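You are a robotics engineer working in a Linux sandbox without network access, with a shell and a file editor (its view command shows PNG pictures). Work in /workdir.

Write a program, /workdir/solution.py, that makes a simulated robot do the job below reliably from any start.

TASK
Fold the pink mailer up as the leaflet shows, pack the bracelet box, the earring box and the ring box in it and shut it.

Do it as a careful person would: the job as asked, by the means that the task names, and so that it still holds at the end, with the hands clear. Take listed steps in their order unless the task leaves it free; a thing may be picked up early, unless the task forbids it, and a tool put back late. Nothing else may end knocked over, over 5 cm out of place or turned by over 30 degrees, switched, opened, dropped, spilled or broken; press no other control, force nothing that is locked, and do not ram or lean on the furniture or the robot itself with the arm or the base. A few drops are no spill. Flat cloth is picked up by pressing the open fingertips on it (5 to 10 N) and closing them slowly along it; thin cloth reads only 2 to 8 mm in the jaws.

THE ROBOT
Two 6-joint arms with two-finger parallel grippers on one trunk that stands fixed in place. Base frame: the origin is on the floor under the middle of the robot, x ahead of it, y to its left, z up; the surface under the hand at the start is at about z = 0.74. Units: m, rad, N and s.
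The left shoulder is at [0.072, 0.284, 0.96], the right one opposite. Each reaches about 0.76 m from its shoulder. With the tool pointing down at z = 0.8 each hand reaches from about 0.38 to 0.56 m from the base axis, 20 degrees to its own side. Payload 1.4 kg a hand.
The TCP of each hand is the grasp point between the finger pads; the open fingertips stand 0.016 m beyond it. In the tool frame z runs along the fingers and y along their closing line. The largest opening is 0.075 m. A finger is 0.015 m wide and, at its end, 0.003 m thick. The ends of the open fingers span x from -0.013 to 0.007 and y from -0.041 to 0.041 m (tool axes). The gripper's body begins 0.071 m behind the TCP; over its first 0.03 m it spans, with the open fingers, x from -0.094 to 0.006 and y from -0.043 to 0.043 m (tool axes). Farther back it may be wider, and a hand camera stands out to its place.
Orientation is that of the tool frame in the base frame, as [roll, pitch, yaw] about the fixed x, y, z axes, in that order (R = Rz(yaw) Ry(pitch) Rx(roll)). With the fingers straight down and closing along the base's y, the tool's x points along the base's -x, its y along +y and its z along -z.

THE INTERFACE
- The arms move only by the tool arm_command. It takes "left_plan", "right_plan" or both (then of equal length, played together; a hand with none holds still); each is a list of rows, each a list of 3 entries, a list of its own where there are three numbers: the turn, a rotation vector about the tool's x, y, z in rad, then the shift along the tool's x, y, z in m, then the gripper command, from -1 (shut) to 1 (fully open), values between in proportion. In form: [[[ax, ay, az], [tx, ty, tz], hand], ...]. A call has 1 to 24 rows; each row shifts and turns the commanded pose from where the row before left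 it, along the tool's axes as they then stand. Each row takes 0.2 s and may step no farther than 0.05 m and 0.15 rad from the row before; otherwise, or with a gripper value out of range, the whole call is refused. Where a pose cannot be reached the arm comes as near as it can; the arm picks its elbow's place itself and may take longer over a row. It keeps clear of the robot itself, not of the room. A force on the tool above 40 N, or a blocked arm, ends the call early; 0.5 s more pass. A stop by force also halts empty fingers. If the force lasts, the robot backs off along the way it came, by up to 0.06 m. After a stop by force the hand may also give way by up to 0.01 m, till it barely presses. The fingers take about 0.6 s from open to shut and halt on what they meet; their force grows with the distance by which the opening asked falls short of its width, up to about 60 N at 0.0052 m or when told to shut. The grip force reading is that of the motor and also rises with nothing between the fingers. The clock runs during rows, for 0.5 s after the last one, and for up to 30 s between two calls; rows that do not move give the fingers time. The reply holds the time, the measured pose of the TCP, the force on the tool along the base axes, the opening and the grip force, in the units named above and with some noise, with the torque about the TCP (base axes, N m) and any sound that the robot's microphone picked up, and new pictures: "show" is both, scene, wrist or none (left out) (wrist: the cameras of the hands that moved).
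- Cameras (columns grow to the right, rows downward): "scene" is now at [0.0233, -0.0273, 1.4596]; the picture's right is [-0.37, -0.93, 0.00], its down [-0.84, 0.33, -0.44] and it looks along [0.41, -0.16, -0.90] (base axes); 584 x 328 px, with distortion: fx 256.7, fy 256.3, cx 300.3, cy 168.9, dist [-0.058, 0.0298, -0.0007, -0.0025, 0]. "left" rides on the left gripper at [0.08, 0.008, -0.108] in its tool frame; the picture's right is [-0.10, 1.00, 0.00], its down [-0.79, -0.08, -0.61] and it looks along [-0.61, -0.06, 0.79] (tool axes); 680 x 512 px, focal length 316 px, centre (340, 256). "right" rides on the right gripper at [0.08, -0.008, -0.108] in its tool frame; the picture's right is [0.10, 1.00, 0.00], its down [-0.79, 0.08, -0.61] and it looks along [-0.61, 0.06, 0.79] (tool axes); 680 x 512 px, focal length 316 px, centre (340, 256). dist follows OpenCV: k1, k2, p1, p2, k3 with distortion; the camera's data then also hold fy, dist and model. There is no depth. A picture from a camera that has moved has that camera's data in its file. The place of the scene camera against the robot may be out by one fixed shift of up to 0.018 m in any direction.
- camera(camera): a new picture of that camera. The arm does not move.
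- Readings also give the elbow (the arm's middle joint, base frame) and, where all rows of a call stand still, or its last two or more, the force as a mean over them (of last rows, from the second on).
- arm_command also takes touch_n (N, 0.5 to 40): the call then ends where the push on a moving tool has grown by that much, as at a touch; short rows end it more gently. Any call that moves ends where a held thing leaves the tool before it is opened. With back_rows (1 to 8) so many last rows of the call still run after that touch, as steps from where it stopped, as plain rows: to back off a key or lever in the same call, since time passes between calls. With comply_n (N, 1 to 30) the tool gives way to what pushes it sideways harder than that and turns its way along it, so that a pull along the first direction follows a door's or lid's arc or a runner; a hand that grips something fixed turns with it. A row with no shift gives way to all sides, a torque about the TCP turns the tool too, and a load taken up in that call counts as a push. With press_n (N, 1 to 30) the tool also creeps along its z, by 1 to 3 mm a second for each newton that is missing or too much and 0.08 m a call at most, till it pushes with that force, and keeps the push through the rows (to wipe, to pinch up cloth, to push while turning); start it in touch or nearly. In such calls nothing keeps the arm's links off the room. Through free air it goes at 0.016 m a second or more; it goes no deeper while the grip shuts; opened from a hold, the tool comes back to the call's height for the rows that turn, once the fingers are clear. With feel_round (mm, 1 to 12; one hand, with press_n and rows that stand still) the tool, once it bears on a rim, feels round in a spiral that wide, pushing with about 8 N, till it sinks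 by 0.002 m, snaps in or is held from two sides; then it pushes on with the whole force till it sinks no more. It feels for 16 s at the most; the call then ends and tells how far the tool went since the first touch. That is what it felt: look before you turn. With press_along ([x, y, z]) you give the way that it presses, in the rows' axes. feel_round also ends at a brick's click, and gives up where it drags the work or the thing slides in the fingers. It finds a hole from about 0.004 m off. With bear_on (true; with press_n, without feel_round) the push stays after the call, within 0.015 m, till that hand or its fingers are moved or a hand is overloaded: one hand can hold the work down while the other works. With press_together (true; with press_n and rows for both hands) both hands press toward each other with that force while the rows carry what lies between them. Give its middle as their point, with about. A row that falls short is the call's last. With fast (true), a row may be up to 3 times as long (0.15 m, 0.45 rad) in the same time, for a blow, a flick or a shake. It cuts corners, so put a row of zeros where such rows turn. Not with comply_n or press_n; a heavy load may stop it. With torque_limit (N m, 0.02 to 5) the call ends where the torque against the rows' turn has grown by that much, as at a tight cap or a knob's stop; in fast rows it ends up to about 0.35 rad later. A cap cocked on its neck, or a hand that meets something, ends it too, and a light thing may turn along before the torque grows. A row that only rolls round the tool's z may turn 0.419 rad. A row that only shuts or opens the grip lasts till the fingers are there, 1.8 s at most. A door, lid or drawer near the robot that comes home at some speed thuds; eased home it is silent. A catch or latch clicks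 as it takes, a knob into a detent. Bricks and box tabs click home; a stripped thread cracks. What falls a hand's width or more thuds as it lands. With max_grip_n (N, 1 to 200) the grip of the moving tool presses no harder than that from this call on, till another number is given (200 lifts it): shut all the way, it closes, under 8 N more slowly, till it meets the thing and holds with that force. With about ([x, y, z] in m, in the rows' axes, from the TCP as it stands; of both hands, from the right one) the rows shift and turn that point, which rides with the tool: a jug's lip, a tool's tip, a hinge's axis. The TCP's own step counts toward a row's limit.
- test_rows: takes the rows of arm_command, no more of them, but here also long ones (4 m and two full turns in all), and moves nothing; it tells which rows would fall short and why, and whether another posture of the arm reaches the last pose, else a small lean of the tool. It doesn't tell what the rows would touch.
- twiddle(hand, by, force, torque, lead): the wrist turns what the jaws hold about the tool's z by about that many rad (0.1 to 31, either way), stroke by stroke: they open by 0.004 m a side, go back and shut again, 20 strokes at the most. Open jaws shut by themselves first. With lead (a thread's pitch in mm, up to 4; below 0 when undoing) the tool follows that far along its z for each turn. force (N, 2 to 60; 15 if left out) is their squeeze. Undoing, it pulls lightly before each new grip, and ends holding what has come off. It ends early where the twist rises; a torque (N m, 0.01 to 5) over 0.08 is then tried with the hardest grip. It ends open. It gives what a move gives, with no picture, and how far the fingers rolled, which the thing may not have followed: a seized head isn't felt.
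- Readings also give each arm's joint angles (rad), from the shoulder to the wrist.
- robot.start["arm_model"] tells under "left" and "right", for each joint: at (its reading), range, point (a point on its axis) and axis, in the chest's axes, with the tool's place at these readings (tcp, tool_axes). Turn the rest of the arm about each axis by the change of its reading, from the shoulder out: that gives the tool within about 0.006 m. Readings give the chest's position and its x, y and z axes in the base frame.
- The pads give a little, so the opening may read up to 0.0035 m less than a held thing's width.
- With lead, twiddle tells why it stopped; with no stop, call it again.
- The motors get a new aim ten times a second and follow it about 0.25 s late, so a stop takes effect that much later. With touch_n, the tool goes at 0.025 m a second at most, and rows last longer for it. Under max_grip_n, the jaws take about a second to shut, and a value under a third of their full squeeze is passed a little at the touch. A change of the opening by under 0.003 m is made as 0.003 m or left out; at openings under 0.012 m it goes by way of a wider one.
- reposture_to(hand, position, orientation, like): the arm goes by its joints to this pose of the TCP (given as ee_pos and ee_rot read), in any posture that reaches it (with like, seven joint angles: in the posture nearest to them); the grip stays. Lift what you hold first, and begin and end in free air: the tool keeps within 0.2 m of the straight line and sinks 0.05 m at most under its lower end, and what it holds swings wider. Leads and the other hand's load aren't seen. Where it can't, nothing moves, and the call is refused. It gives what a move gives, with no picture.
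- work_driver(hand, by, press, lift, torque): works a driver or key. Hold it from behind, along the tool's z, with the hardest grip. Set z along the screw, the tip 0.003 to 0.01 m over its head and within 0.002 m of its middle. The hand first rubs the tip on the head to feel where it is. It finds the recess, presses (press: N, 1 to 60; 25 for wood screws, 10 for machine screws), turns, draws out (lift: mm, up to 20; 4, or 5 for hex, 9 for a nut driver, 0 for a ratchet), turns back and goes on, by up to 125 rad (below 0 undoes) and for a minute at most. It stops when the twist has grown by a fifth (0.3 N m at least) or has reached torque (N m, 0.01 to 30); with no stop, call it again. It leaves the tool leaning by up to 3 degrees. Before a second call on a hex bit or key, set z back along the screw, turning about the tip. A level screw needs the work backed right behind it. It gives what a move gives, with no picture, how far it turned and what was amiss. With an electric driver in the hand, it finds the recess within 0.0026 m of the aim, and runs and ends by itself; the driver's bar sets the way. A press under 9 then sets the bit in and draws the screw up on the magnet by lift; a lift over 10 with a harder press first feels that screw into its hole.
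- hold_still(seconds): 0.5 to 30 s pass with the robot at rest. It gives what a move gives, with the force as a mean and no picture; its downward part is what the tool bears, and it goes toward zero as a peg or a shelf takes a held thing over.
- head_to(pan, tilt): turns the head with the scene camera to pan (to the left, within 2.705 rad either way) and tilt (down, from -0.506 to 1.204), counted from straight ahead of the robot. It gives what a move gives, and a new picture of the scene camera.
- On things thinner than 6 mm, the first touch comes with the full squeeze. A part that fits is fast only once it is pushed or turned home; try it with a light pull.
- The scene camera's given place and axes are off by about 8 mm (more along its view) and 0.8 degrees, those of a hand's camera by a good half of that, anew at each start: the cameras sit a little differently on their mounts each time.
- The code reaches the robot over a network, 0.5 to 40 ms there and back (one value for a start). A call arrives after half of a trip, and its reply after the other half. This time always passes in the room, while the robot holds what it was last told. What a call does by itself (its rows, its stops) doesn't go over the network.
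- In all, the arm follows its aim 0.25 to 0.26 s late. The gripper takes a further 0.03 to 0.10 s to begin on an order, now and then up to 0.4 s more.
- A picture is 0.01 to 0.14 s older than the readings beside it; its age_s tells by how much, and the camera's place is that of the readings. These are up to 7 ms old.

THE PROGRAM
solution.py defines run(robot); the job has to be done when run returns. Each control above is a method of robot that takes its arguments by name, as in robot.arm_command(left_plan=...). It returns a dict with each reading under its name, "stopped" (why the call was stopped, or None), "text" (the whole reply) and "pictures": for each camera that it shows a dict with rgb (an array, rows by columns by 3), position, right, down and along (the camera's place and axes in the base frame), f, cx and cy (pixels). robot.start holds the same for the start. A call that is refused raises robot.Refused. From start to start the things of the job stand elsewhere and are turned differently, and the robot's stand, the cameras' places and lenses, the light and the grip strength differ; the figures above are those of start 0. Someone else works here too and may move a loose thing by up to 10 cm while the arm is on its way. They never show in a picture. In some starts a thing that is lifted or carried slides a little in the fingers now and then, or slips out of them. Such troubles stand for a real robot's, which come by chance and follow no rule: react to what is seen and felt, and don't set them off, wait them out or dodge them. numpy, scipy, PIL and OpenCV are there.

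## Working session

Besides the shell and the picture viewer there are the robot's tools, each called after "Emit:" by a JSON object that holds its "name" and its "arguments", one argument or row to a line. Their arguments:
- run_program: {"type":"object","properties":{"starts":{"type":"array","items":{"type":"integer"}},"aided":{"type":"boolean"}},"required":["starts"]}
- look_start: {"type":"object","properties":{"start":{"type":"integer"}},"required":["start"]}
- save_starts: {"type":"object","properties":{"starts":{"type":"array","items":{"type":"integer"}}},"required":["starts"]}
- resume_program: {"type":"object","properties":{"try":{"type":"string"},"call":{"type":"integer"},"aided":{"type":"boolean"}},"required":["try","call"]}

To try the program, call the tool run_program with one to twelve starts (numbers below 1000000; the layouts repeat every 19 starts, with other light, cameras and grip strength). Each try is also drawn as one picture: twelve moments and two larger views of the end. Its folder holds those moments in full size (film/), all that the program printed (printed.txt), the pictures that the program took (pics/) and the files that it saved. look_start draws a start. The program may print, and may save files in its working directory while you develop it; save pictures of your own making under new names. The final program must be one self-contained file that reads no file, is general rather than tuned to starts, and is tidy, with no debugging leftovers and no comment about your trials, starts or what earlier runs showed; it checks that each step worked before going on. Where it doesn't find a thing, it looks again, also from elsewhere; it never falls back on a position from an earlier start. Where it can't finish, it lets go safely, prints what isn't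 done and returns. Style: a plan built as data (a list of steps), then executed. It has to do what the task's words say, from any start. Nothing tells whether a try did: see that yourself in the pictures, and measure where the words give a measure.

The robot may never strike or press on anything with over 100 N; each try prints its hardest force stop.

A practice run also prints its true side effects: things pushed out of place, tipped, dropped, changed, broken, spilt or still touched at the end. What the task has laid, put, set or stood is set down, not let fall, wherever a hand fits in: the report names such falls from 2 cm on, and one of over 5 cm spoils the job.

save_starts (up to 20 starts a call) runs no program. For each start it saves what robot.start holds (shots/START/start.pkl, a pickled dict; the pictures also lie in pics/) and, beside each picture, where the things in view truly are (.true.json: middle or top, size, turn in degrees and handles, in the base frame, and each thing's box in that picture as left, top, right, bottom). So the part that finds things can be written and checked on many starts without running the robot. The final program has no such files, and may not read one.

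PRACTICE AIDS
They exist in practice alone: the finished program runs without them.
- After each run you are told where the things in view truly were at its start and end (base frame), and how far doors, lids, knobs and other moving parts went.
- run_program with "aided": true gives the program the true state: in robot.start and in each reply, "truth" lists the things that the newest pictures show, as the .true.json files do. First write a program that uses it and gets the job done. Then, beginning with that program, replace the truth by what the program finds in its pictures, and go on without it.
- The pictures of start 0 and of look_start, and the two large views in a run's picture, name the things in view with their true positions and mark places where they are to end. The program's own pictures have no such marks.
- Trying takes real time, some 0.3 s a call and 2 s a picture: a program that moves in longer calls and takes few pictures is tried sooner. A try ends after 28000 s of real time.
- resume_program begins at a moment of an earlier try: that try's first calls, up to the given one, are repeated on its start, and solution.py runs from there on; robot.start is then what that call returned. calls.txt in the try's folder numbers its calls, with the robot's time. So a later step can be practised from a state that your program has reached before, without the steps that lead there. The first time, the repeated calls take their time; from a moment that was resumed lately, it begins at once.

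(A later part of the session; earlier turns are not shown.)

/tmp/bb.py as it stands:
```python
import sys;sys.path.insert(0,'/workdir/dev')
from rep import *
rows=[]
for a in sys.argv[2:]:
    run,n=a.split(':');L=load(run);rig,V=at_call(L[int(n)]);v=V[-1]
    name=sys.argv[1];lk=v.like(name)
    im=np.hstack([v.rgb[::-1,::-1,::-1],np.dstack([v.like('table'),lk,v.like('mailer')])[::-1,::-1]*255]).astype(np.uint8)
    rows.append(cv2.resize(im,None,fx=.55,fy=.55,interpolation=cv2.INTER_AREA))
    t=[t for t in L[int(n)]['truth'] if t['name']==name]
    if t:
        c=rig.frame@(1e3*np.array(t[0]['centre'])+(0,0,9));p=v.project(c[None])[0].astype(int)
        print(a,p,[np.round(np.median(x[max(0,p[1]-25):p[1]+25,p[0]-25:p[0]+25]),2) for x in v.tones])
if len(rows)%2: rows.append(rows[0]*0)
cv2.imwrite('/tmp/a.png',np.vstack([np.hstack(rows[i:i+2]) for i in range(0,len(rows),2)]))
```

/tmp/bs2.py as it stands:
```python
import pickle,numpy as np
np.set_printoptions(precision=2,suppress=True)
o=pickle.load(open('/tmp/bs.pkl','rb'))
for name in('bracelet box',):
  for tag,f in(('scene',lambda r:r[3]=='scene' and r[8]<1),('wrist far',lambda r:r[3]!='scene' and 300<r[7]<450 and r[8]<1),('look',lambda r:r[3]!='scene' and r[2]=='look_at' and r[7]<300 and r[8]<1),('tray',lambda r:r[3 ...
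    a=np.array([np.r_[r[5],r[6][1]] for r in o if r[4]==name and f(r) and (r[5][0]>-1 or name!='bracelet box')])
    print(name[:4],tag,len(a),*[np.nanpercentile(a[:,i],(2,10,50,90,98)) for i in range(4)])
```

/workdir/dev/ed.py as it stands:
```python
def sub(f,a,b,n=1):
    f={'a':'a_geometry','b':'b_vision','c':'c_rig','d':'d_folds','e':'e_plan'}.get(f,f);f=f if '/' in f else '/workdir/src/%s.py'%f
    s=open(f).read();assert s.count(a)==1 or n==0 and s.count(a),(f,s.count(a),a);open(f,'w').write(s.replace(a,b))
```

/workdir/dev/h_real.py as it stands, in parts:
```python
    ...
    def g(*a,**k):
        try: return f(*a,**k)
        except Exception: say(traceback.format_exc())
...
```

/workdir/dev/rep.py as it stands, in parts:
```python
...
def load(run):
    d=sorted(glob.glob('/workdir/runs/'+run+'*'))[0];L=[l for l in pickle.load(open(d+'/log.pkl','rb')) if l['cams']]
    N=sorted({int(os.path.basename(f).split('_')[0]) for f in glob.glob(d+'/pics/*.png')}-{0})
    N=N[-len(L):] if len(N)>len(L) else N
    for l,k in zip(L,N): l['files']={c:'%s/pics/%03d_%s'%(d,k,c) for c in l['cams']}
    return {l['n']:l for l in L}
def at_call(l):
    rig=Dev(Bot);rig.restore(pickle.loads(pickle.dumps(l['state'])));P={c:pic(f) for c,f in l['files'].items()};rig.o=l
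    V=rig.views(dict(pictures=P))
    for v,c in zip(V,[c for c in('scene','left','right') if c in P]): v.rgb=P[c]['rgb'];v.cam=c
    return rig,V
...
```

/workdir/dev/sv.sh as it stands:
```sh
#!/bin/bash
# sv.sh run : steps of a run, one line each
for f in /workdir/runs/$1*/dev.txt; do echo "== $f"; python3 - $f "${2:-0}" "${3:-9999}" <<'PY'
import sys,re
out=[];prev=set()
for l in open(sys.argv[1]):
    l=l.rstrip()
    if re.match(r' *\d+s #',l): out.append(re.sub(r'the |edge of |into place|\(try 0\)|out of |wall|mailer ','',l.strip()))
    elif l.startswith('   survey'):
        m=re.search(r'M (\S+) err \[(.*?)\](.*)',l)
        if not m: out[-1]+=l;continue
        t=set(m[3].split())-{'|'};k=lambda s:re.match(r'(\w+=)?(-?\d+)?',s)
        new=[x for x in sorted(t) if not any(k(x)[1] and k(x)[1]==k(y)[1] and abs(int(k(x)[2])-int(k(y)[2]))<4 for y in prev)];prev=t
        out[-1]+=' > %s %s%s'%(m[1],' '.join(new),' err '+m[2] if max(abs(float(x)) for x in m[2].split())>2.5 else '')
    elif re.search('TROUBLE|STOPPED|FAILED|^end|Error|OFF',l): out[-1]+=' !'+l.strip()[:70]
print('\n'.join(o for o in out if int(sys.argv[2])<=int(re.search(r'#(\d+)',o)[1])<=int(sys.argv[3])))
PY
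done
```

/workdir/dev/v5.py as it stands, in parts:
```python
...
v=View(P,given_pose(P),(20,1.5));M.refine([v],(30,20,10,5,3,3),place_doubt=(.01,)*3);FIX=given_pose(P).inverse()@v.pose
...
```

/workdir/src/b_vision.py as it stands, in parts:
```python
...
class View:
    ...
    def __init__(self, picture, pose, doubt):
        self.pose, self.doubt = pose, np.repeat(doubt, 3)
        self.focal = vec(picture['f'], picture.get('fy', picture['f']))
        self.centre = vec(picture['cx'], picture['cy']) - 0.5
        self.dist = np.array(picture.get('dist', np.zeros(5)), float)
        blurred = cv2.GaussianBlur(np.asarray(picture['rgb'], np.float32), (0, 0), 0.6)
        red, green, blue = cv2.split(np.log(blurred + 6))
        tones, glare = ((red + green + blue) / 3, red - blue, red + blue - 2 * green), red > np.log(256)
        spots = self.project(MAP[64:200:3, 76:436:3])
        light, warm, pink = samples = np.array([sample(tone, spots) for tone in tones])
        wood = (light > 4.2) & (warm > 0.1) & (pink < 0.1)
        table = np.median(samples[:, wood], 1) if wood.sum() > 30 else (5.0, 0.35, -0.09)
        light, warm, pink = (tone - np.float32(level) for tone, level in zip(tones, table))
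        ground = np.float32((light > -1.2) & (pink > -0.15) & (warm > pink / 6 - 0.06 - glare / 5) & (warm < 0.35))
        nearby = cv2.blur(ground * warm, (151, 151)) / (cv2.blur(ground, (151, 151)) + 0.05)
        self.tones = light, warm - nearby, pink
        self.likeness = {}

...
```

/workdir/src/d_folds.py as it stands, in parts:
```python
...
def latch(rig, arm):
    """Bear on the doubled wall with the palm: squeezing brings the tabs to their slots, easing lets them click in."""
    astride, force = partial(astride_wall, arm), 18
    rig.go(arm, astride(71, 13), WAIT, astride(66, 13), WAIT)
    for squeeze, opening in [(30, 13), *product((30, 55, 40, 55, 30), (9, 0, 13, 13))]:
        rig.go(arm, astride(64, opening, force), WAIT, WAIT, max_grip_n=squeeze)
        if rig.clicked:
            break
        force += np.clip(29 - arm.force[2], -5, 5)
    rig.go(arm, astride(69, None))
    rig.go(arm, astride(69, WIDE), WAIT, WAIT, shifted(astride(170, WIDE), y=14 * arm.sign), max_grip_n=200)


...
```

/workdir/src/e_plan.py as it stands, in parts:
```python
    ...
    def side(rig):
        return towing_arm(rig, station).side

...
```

```bash
cd /workdir/runs; sed -n '/roll the left side/,/pack the brace/p' 072_start37/dev.txt | sed 's/:: [0-9,-]* //' | cut -c1-190; grep -c "latch  " 072*/dev.txt | tr '\n' ' '
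```

```text
 666s #232 [11] roll the left side wall over and latch it (try 0)
    233 671s pinned  r(-9,-39,5) F(-1,-2,11) w0.0 g40   
    234 674s pinned  r(-9,-39,5) F(2,-1,13) w0.0 g40   
    235 677s roll_side  l(-8,204,4) F(3,3,-4) w0.0 g38   
    236 682s roll_side  l(-2,113,85) F(4,0,-1) w65.3 g0   Li=30 Lo=82 Lt=7
    237 685s roll_side  l(4,83,65) F(1,1,3) w66.2 g0   Li=43 Lo=90 Lt=36
    238 689s roll_over  l(20,82,33) F(-3,1,3) w34.4 g0   Li=50 Lo=89 Lt=96
    239 691s roll_over  l(28,89,28) F(-3,2,3) w8.5 g53   Li=110 Lo=90 Lt=70
    240 693s latch  l(24,88,20) F(0,1,3) w13.5 g1   Li=109 Lo=90 Lt=69
    241 695s latch  l(20,91,14) F(-4,-1,23) w13.3 g0   Li=109 Lo=90 Lt=70
    242 696s latch  l(17,92,11) F(1,1,24) w10.4 g9   Li=110 Lo=90 Lt=69
    243 698s latch  l(23,89,18) F(-3,2,19) w9.0 g27  stopped in row 3 (left hand): the force on the tool passed its limit at 40 N (the readings are from after the  Li=106 Lo=90 Lt=74
   TROUBLE stopped in row 3 (left hand): the force on the tool passed its limit at 40 N (the readings are from after the stop); the commanded pose is now the measured one
    244 701s let_go  l(-34,94,63) F(3,-2,-3) w23.0 g0   Li=104 Lo=90 Lt=75
    245 702s let_go repo l(-34,93,63) F(1,-1,0) w23.0 g0   Li=104 Lo=90 Lt=75
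    246 704s let_go  r(-9,-71,74) F(5,3,-1) w0.0 g41   Li=104 Lo=90 Lt=75
    247 705s let_go repo r(-9,-71,74) F(0,0,-1) w0.0 g41   Li=104 Lo=90 Lt=75
    248 707s let_go  l(-58,93,88) F(4,-3,-2) w37.1 g0  left hand out of reach, approached as far as the arm can: row 5 (row 5: the arm would meet the robot's body; s Li=104 Lo=90 Lt=75
    249 709s let_go  r(-12,-103,143) F(-1,0,-3) w0.0 g41   Li=104 Lo=90 Lt=75
    250 710s let_go repo r(-12,-103,142) F(0,0,-1) w0.0 g41   Li=104 Lo=90 Lt=75
    251 714s survey  l(-12,217,151) F(-5,-2,0) w0.0 g41 r(-10,-215,150) F(2,0,1) w0.0 g40 s+r+l  Li=104 Lo=90 Lt=75
    252 714s survey repo l(-12,216,151) F(0,0,0) w0.0 g41   Li=104 Lo=90 Lt=75
   survey 5s #252 M 399,3,1 err [ 1.9 -0.6 -0.7] Lfe=90+4 Li=104-33 Lo=90 Lt=75-10 Rbe=90 Rfe=90 Ri=98 Rw=15 Ro=90 Rt=82 | Lbe=80 b=85 f=92 lid=-14 OFF
 714s #252 [11] roll the left side wall over and latch it (try 1)
    253 722s roll_side  l(23,90,24) F(0,0,4) w40.0 g0   Lbe=90 Lfe=90 Li=104 Lt=75 f=87
    254 724s latch  l(23,90,18) F(-2,3,3) w13.0 g0   Lbe=90 Lfe=90 Li=104 Lt=75 f=87
    255 725s latch  l(19,93,12) F(-2,-1,22) w13.0 g0  heard: click, click Lbe=90 Lfe=90 Li=89 Lt=91 b=89
    256 726s latch  l(24,88,20) F(1,0,-3) w13.0 g0   Lbe=90 Lfe=90 Li=89 Lt=90 b=89
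    257 729s latch  l(23,105,123) F(0,0,-4) w74.9 g0   Lbe=90 Lfe=90 Li=89 Lt=90 b=89
    258 732s survey  l(-8,215,149) F(-5,0,-2) w0.0 g41 r(-11,-215,149) F(2,2,-2) w0.0 g41 s+r+l  Lbe=90 Li=89 Lt=90
   survey 6s #258 M 398,5,1 err [ 2.5 -1.  -0.7] Lbe=90 Li=89+10 Lo=90 Lt=90-10 Rbe=90 Rfe=90 Ri=98 Rw=15 Ro=90 Rt=82 | b=87 f=89 lid=-14 OFF
 732s #258 [12] slide the mailer into place (try 0)
    259 743s slide_by_wall  r(-11,-90,38) F(-1,-1,2) w9.0 g33   Lt=90
    260 744s tow  r(-43,-109,39) F(4,2,0) w9.0 g33   Li=89
    261 746s slide_by_wall  r(-46,-88,99) F(2,0,-2) w40.0 g0   Lt=90
    262 749s survey  l(-9,215,148) F(1,-1,-3) w0.0 g40 r(-10,-215,150) F(-5,1,0) w0.0 g41 s+r+l  Li=89 Lt=90
   survey 1s #262 M 367,-17,1 err [ 1.6 -0.6 -0.8] Lbe=90 Li=89+10 Lo=90 Lt=90-10 lid=-17+3 Rbe=90 Ri=99 Rw=15 Ro=90 Rt=80 | b=87 f=91 OFF
 749s #262 [12] pack the bracelet box (try 0)
072_start19/dev.txt:16 072_start21/dev.txt:19 072_start22/dev.txt:31 072_start24/dev.txt:0 072_start26/dev.txt:23 072_start27/dev.txt:17 072_start29/dev.txt:0 072_start30/dev.txt:17 072_start31/dev.txt:0 072_start33/dev.txt:0 072_start36/dev.txt:25 072_start37/dev.txt:17 
```

```bash
cd /workdir/runs; python3 - <<'E'
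import re,glob
for f in sorted(glob.glob('072*/dev.txt')):
    T=open(f).read()
    for m in re.finditer(r'\] roll the (\w+) side.*?\n(.*?)   survey \d',T,re.S):
        Q=re.findall(r'(latch|roll_over)  .\(.*?\) F\(.*?,.*?,(.*?)\) w(\S+) g(\d+) (.*?)::',m[2])
        print(f[9:11],m[1][0],' '.join('%s/%.0f%s'%(q[1],float(q[2]),'*'*q[4].count('click')) for q in Q[1:-1]))
E
cd ../dev; for s in 21 22 26 36; do ./sv.sh 072_start$s | grep -v "lift" | cut -c1-130 | sed 's/fold //' | awk 'NR>2' | paste -sd'|' | sed 's/  */ /g; s/#[0-9]* \[[0-9]*\] //g'; echo; done
```

```text
19 r 1/8 5/14 26/13 25/9 25/8 24/13 32/13 29/10 29/8 24/12 29/12** -4/13
19 l 3/8 -1/13 15/13** -4/13
21 r 2/8 4/11 24/11 25/9 24/9 26/13 30/13 32/10 27/8 25/12 32/12** -5/13
21 l 3/8 12/12 19/12 24/10 24/9 27/13** -1/13
22 r 12/8 9/10 22/12 24/9 25/9 31/12 27/12 31/9 27/8 28/13 26/13** -4/13
22 l 2/8 2/13 25/13 28/11 28/10 31/13 27/13 31/10 24/9 31/12 32/13 28/10 27/10 33/13 25/13 28/10 28/9 25/12** -4/13
26 r 2/8 6/12 23/13 6/9 23/9 27/8 29/13 29/13 29/9 31/8 25/13** -1/13
26 l 5/8 3/13 27/14 26/10 31/10 26/13 27/13 24/9 30/8 27/12** -5/13
27 r 2/8 5/11 25/11 8/8 23/8 29/9 26/12 33/12 28/11 28/9 29/12 26/12** -4/12
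27 l 8/8 3/12 24/12** -5/12
30 r 1/8 5/12 25/11 25/9 25/9 29/13 28/12 6/10 24/9 30/8 27/13 32/13** 0/13
30 l 10/8 2/13 21/12** -4/13
36 r 7/8 4/14 26/11 26/9 24/9 26/13 29/13 9/9 27/9 32/8 35/13** 3/13
36 l 4/8 4/14 7/13 26/13 16/8 31/8 25/9 27/13 27/13 31/10 28/9 27/12** -4/13
37 r 2/8 4/14 22/11 6/8 22/8 23/9 29/12 29/12** -3/13
37 l 3/8 3/14 23/13 24/10
37 l 22/13** -3/13
56s move boxes way > 464,28,27 |196s slide > 357,-29,-8 |321s crease front > 348,-30,-6 f=17|354s crease back > 351,-32,-6 b=24|384s raise back > 351,-34,-7 b=76 lid=-17|420s move boxes way > 351,-34,-7 |452s slide > 396,-5,0 |480s raise front > 407,-11,7 Rbe=-2 b=71 f=84|514s right back ear in > 407,-11,7 Rbe=83-3|552s right front ear in > 408,-11,7 Rfe=86|592s left back ear in > 408,-11,7 Lbe=86|630s left front ear in > 406,-11,7 Lfe=86|669s roll right side over and latch it > 407,-13,8 Rfe=90 Ri=93+7 Ro=90 Rt=87-7 Rw=16 b=86|736s roll left side over and latch it > 409,-12,8 Lbe=90 Li=91+8 Lo=90 Lt=88-8 Rbe=90|783s slide > 363,-20,1 |801s pack bracelet box > 363,-20,1 |829s pack earring box > 366,-16,2 Lfe=90 Rfe=90|859s pack ring box > 366,-16,2 Rbe=90|891s right wing > 365,-16,2 Lbe=90 Rw=92|925s tuck flap > 362,-16,1 tuck=59|949s left wing and shut lid survey 3s M 380,-20,3 Lbe=90 Lfe=90 Li=100 Lo=90 Lt=80 Lw=68 Rbe=90 Rfe=90 Ri=100 Ro

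61s move boxes way !TROUBLE the bracelet box is not where it was > 363,-55,23 |75s move boxes way (try 1) > 363,-55,23 |216s slide > 357,-32,-9 |364s slide > 347,-25,-10 |392s crease front > 348,-26,-10 f=17|423s crease back > 351,-29,-10 b=25|452s raise back > 351,-30,-11 b=76 lid=-18|490s move boxes way > 351,-30,-11 |524s slide > 379,-5,-1 |552s raise front > 392,-12,7 Rbe=-2 b=71 f=82|586s right back ear in > 392,-12,7 Rbe=84|624s right front ear in > 392,-13,6 Rfe=85+3|663s left back ear in > 392,-12,7 Lbe=84|701s left front ear in > 392,-12,6 Lfe=85|740s roll right side over and latch it > 399,-14,8 Rfe=90 Ri=90+10 Ro=90 Rt=90-10 Rw=14 b=86 f=84|802s slide > 377,1,1 f=90|819s roll left side over and latch it > 380,2,0 Lbe=90 Lfe=90 Li=91+9 Lo=90 Lt=88-8 Rbe=90|875s slide > 350,-19,1 |890s pack bracelet box !TROUBLE the bracelet box is not where it was > 370,-19,0 |923s slide > 352,-21,1 |934s pack bracelet box (try 1) > 352,-21,1 |940s pack earring box > 352,-21,1 |973s pack ring box > 352,-21,1 Lfe=90|1007s right wing > 350,-20,1 Rw=91|1041s tuck flap > 346,-20,-1 tuck=61|1066s left wing and shut lid survey 4s M 374,-25,0 Lbe=90 Lfe=90 Li=100 Lo=90 Lt=80 Lw=68 Rbe=90 Rfe=90 Ri=100 R

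56s move boxes way > 356,71,-17 |169s slide > 329,-27,-12 |283s crease front > 324,-19,-12 f=16|316s crease back > 327,-21,-12 b=22|345s raise back > 327,-22,-12 b=75 lid=-17|382s slide > 405,-6,-1 |414s raise front > 418,-12,6 Rbe=-2 b=70 f=83|448s right back ear in > 418,-13,6 Rbe=84|486s right front ear in > 418,-13,6 Rfe=85|526s left back ear in > 418,-13,6 Lbe=85|564s left front ear in > 418,-13,6 Lfe=85|603s roll right side over and latch it > 415,-26,8 Rbe=90 Rfe=90 Ri=98 Ro=90 Rt=81 Rw=14 b=86 f=86|667s slide > 401,-5,0 |684s roll left side over and latch it > 403,-5,0 Lbe=90 Li=91+8 Lo=90 Lt=88-8|730s slide > 366,-24,0 |745s pack bracelet box > 366,-24,0 Rfe=90|773s pack earring box > 368,-23,-1 |801s pack ring box > 368,-23,-1 Lfe=90|833s right wing > 366,-23,-1 Rw=88|867s tuck flap > 362,-23,-2 tuck=56|891s left wing and shut lid survey 3s M 364,-23,-1 Lbe=90 Lfe=90 Li=100 Lo=90 Lt=80 Lw=68 Rbe=90 Rfe=90 Ri=100 R

56s move boxes way > 325,25,-35 |141s slide > 321,-29,-12 |284s crease front > 310,-41,-9 f=15|317s crease back > 313,-44,-9 b=23|346s move boxes way > 313,-44,-9 |371s raise back > 314,-44,-10 b=75 lid=-14|407s move boxes way > 314,-44,-10 |440s slide > 406,-1,-1 |468s raise front > 417,-7,6 Rbe=-2 b=71 f=83|503s right back ear in > 417,-7,6 Rbe=83|540s right front ear in > 417,-7,6 Rfe=86|580s left back ear in > 417,-7,6 Lbe=85|618s left front ear in > 417,-7,6 Lfe=86|658s roll right side over and latch it > 414,-23,8 OFF Rbe=90 Rfe=90 Ri=89+10 Ro=90 Rt=90-10 Rw=15 b=86|720s slide > 397,-1,0 Lfe=85+3|738s roll left side over and latch it > 398,0,0 Lbe=90 Li=92+8 Lo=90 Lt=88-8 Rbe=90 f=89|794s slide > 365,-22,0 |809s pack bracelet box > 365,-21,0 |837s pack earring box > 367,-21,-1 |867s pack ring box > 367,-21,-1 Lfe=90 Rfe=90 f=95|897s right wing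 > 364,-21,-1 Lbe=90 Rw=93 b=90|931s tuck flap > 359,-21,-2 f=89 tuck=58|954s left wing and shut lid survey 4s M 367,-25,2 Lbe=90 Lfe=90 Li=100 Lo=90 Lt=80 Lw=65 Rbe=90 Rfe=90 Ri=100 Ro
```

```bash
cd /workdir/dev; python3 - <<'E'
from ed import *
sub('d',"product((30, 55, 40, 55, 30), (9, 0, 13, 13))","product((55, 40, 55, 30, 55), (9, 0, 13, 13))")
E
python3 /tmp/bb.py "bracelet box" 072_start33:21 072_start33:27
```

```text
072_start33:21 [331 137] [np.float32(-0.0), np.float32(-0.1), np.float32(0.06)]
072_start33:27 [333 204] [np.float32(-0.47), np.float32(-0.09), np.float32(0.03)]
```

View /tmp/a.png

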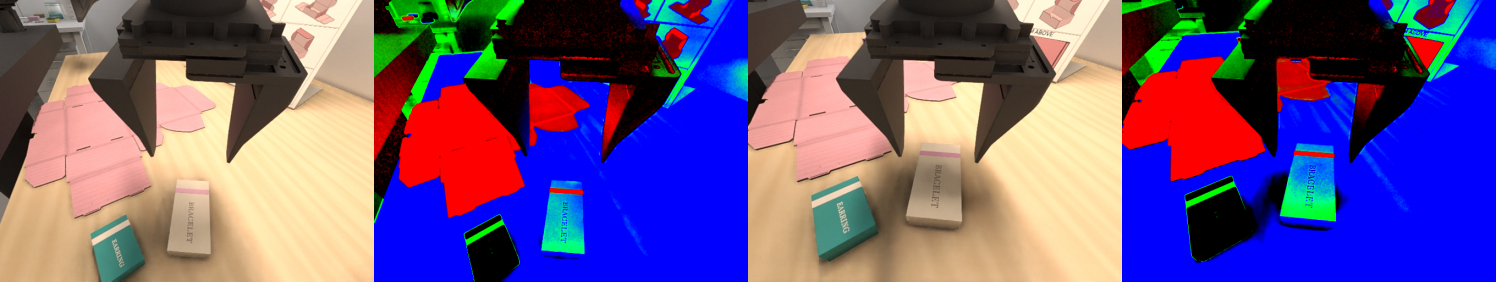

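```bash
cd /workdir/dev; python3 - <<'E'
from rep import *
np.set_printoptions(precision=2)
L=load('072_start33')
for n,pts in((21,[(331,137),(331,100),(400,137),(260,137),(331,30),(230,200),(200,300),(100,250),(60,60)]),(27,[(333,204),(333,150),(420,220),(240,200),(331,60),(100,250)])):
    rig,V=at_call(L[n]);v=V[-1]
    for x,y in pts:
        c=np.median(v.rgb[y-8:y+8,x-8:x+8].reshape(-1,3),0);r,g,b=np.log(c+6);print(n,x,y,c,'R-B %.2f G-B %.2f'%(r-b,g-b))
E
```

```text
21 331 137 [206. 180. 152.] R-B 0.29 G-B 0.16
21 331 100 [179. 157. 130.] R-B 0.31 G-B 0.18
21 400 137 [176. 141. 103.] R-B 0.51 G-B 0.30
21 260 137 [255. 210. 157.] R-B 0.47 G-B 0.28
21 331 30 [154.5 123.   90. ] R-B 0.51 G-B 0.30
21 230 200 [255. 232. 173.] R-B 0.38 G-B 0.28
21 200 300 [62. 49. 39.] R-B 0.41 G-B 0.20
21 100 250 [255.  231.5 173. ] R-B 0.38 G-B 0.28
21 60 60 [255. 222. 167.] R-B 0.41 G-B 0.28
27 333 204 [132. 113.  94.] R-B 0.32 G-B 0.17
27 333 150 [166. 143. 118.] R-B 0.33 G-B 0.18
27 420 220 [168. 133.  96.] R-B 0.53 G-B 0.31
27 240 200 [227. 182. 133.] R-B 0.52 G-B 0.30
27 331 60 [189. 153. 112.] R-B 0.50 G-B 0.30
27 100 250 [255. 240. 181.] R-B 0.33 G-B 0.27
```

```bash
cd /workdir/dev; python3 - <<'E'
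from ed import *
sub('b',"""        tones, glare = ((red + green + blue) / 3, red - blue, red + blue - 2 * green), red > np.log(256)
""","""        red = np.where(red > np.log(257), np.maximum(red, 1.72 * green - 0.72 * blue), red)  # undo the clipping
        tones = (red + green + blue) / 3, red - blue, red + blue - 2 * green
""")
sub('b',"pink / 6 - 0.06 - glare / 5)","pink / 6 - 0.07)")
sub('b',"""        self.tones = light, warm - nearby, pink
""","""        self.tones = light, warm - nearby, pink  # the light's colour varies over the table and within the mailer
""")
E
(python3 /tmp/be.py 072_start3 > /tmp/o1 2>&1 & python3 /tmp/bs.py; python3 /tmp/bs2.py; python3 rt.py 072_start33; python3 rt.py 072_start24; wait); grep -v -e "'ring" -e "'earr" /tmp/o1 | cut -c1-200; ls /tmp/*.py | tr '\n' ' '
```

```text
brac scene 137 [-0.69  0.02  0.12  0.21  0.37] [-0.22 -0.21 -0.19 -0.17 -0.08] [0.01 0.03 0.04 0.06 0.07] [-0.09 -0.02 -0.    0.    0.01]
brac wrist far 66 [-0.9  -0.08  0.13  0.19  0.25] [-0.34 -0.22 -0.19 -0.18 -0.02] [0.02 0.03 0.04 0.05 0.1 ] [-0.19 -0.01 -0.    0.    0.01]
brac look 108 [-0.36 -0.28 -0.06  0.18  0.26] [-0.22 -0.2  -0.18 -0.16 -0.16] [0.03 0.03 0.04 0.05 0.06] [-0.02 -0.01  0.    0.01  0.01]
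brac tray 37 [-0.58 -0.31 -0.12  0.11  0.17] [-0.24 -0.23 -0.2  -0.17 -0.15] [0.03 0.05 0.06 0.07 0.08] [-0.12 -0.11 -0.07  0.01  0.02]
brac hand 14 [-0.85 -0.78 -0.64 -0.48 -0.27] [-0.22 -0.22 -0.19 -0.16 -0.11] [0.01 0.03 0.05 0.07 0.08] [-0.09 -0.06 -0.02  0.    0.01]
072_start33 0 of 9 0.5s each least share 0.89
072_start24 0 of 10 2.0s each least share 0.93
072_start30 25 bracelet box slip -8 [ 1.2 -0.8 -2. ]
('bracelet box', 'table') 19 [0.38, 0.44, 0.52, 0.61, 0.68] [0.27, 0.79, 1.76, 2.71, 3.65] [0.18, 0.46, 2.49, 3.37, 3.84] [0.01, 0.03, 0.25, 0.48, 0.81]
('bracelet box', 'slip') 5 [-9.24, -5.6, 0.97, 1.93, 2.22]
('bracelet box', 'tray') 3 [0.41, 0.42, 0.45, 0.51, 0.52] [0.19, 0.22, 0.33, 0.38, 0.39] [2.13, 2.18, 2.39, 3.05, 3.21] [0.12, 0.18, 0.42, 0.54, 0.57]
/tmp/bb.py /tmp/be.py /tmp/bk.py /tmp/bs.py /tmp/bs2.py /tmp/bt.py /tmp/e.py /tmp/e1.py /tmp/e2.py /tmp/e3.py /tmp/e4.py /tmp/fa.py /tmp/ko.py /tmp/lat.py /tmp/pin.py /tmp/reg.py /tmp/tf.py /tmp/v.py /tmp/w.py /tmp/w2.py 
```

```bash
cd /workdir; ls; wc -l src/*; ls dev; ls runs | tail -5; cat dev/build.py
```

```text
__pycache__
dev
pics
runs
shots
solution.py
src
start0
  112 src/a_geometry.py
  333 src/b_vision.py
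  418 src/c_rig.py
  501 src/d_folds.py
  350 src/e_plan.py
 1714 total
all.sh
ana.py
arm1.py
arm2.py
arm3.py
arm4.py
ba.py
ba2.py
build.py
col.py
col2.py
core.py
crop.py
devlib.py
dry.py
e1.py
e10.py
e11.py
e12.py
e13.py
e14.py
e15.py
e16.py
e17.py
e18.py
e19.py
e2.py
e20.py
e21.py
e22.py
e23.py
e24.py
e25.py
e26.py
e27.py
e28.py
e29.py
e3.py
e30.py
e31.py
e32.py
e33.py
e34.py
e35.py
e36.py
e37.py
e38.py
e39.py
e4.py
e5.py
e6.py
e7.py
e8.py
e9.py
ed.py
f2
f3
f4
flt
folds.py
folds_old1.py
folds_old2.py
folds_old3.py
folds_old4.py
folds_old5.py
folds_old6.py
g1.py
g2.py
g3.py
g4.py
geo.py
geo1.py
h_dry.py
h_local.py
h_real.py
handpic.py
keep.py
kin.py
l1.py
l10.py
l11.py
l12.py
l2.py
l3.py
l4.py
l5.py
l6.py
l7.py
l8.py
l9.py
lay.py
lay2.py
lg.py
lib0.py
loc.py
mk.py
mk.sh
mont.py
panels.py
r1.py
reach.py
rect.py
rep.py
rt.py
sim.py
stiff.py
sv.sh
t1.py
t2.py
t3.py
t4.py
t5.py
t6.py
t7.py
t8.py
tip1.py
tops.py
tr.py
truth.py
v.py
v1.py
v2.py
v3.py
v4.py
v5.py
vis0.py
072_start30
072_start31
072_start33
072_start36
072_start37
#!/usr/bin/env python3
# build.py final | aided [run=NNN call=N] [LAST=..] [RESCUE=..] : write solution.py
import sys,glob,pickle,base64,py_compile,re,zlib
def source(): return ''.join(open(f).read() for f in sorted(glob.glob('/workdir/src/?_*.py')))
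if __name__=='__main__':
    s=source();kw=dict(a.split('=',1) for a in sys.argv[2:])
    if sys.argv[1]!='final':
        state=None
        if 'run' in kw:
            d=sorted(glob.glob('/workdir/runs/'+kw.pop('run')+'*'))[0];S=pickle.load(open(d+'/states.pkl','rb'));c=int(kw.pop('call'));state=next(x for x in S if x['call']==c)
            if 'index' in kw: state['index']=int(kw.pop('index'))
            print(d.split('/')[-1],state['call'],state['index'])
        s+='\nSTATE=%r\n'%(state and base64.b64encode(zlib.compress(pickle.dumps(state))))+open('/workdir/dev/truth.py').read()+open('/workdir/dev/h_real.py').read().replace('base64.b64decode(STATE)','__import__("zlib").decompress(base64.b64decode(STATE))')
        s+=''.join('%s=%s\n'%x for x in kw.items())
    open('/workdir/solution.py','w').write(s);py_compile.compile('/workdir/solution.py',doraise=True)
```

```bash
cd /workdir; cat src/a_geometry.py; cat /tmp/tf.py
```

```text
"""Fold the pink mailer, pack the three jewellery boxes in it and shut it.

Lengths are in mm, angles in degrees and forces in N. In the mailer's frame x points
from the front wall to the lid, y to the left and z up from the table.
"""
import re
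from collections import namedtuple
from contextlib import contextmanager
from functools import partial
from itertools import product, zip_longest

import cv2
import numpy as np
from scipy.optimize import least_squares
from scipy.spatial.transform import Rotation

TABLE = 740.0
CARD = 3.0
UP = np.array([0.0, 0.0, 1.0])
DOWN = np.diag([-1.0, 1.0, -1.0])
SIDES = {'left': 1, 'right': -1}


class Trouble(Exception):
    """A step could not be finished."""


# ---------------------------------------------------------------- geometry

def vec(*values):
    return np.array(values, float)


def unit(v):
    return v / (np.linalg.norm(v, axis=-1, keepdims=True) + 1e-12)


def sin(degrees):
    return np.sin(np.radians(degrees))


def cos(degrees):
    return np.cos(np.radians(degrees))


def tan(degrees):
    return np.tan(np.radians(degrees))


def ramp(x, table):
    """The value at x of the broken line through a table {x: value}."""
    return float(np.interp(x, list(table), list(table.values())))


def series(first, last, step):
    """Evenly spaced values after first, up to last."""
    return np.linspace(first, last, max(1, round(abs(last - first) / step)) + 1)[1:]


def turn(axis, degrees):
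    """Rotation matrix about a unit axis."""
    x, y, z = axis
    k = np.array([[0, -z, y], [z, 0, -x], [-y, x, 0]], float)
    return np.eye(3) + sin(degrees) * k + (1 - cos(degrees)) * k @ k


rx, ry, rz = (partial(turn, axis) for axis in np.eye(3))


def exp_rot(v):
    """Rotation matrix of a rotation vector."""
    return turn(unit(v), np.linalg.norm(v))


def log_rot(rot):
    """Rotation vector of a rotation matrix."""
    return np.degrees(Rotation.from_matrix(rot).as_rotvec())


class Pose:
    """A rigid frame: its origin and its axes."""

    def __init__(self, at=(0, 0, 0), rot=np.eye(3)):
        self.at, self.rot = np.array(at, float), rot

    def __matmul__(self, other):
        if isinstance(other, Pose):
            return Pose(self.at + self.rot @ other.at, self.rot @ other.rot)
        return np.asarray(other, float) @ self.rot.T + self.at

    @property
    def yaw(self):
        return np.degrees(np.arctan2(self.rot[1, 0], self.rot[0, 0]))

    def inverse(self):
        return Pose(-self.rot.T @ self.at, self.rot.T)

    def nudged(self, change):
        return Pose(self.at + change[:3], exp_rot(change[3:]) @ self.rot)

    def change_to(self, other):
        return np.r_[other.at - self.at, log_rot(other.rot @ self.rot.T)]

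    def near(self, other, distance, angle):
        change = self.change_to(other)
        return np.linalg.norm(change[:3]) <= distance and np.linalg.norm(change[3:]) <= angle


def on_table(x, y, yaw):
    return Pose((x, y, TABLE), rz(yaw))


import sys;sys.path.insert(0,'/workdir/dev')
from rep import *
def front(view):
    light=np.median(view.from_above(view.tones[0])[:100,136:376],1)
    rise=light[4:]-light[:-4]
    return light,rise
for k in range(19):
    st=pickle.load(open('/workdir/shots/%d/start.pkl'%k,'rb'));p=st['pictures']['scene'];v=View(p,given_pose(p),(1,1));l,r=front(v)
    i=np.nonzero(r>.15)[0].max();print(k,MAP[i,0,0],np.round(r[max(0,i-6):i+3],2),'max after %.2f'%r[i+3:].max())
for run in sorted(glob.glob('/workdir/runs/0[67]*/states.pkl')):
    run=run.split('/')[3]
    try:
        L=load(run);S=pickle.load(open('/workdir/runs/'+run+'/states.pkl','rb'))[0];k=max(k for k in L if k<=19 and len(L[k]['cams'])==3);rig,V=at_call(L[k])
    except Exception as e: continue
    l,r=front(V[0]);i=np.nonzero(r>.15)[0].max();print(run,MAP[i,0,0],S['rig']['table_front'],I(alive(S['rig']['frame'])@vec(250,0,740)),np.round(r[max(0,i-6):i+3],2),'max after %.2f'%r[i+3:].max())
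```

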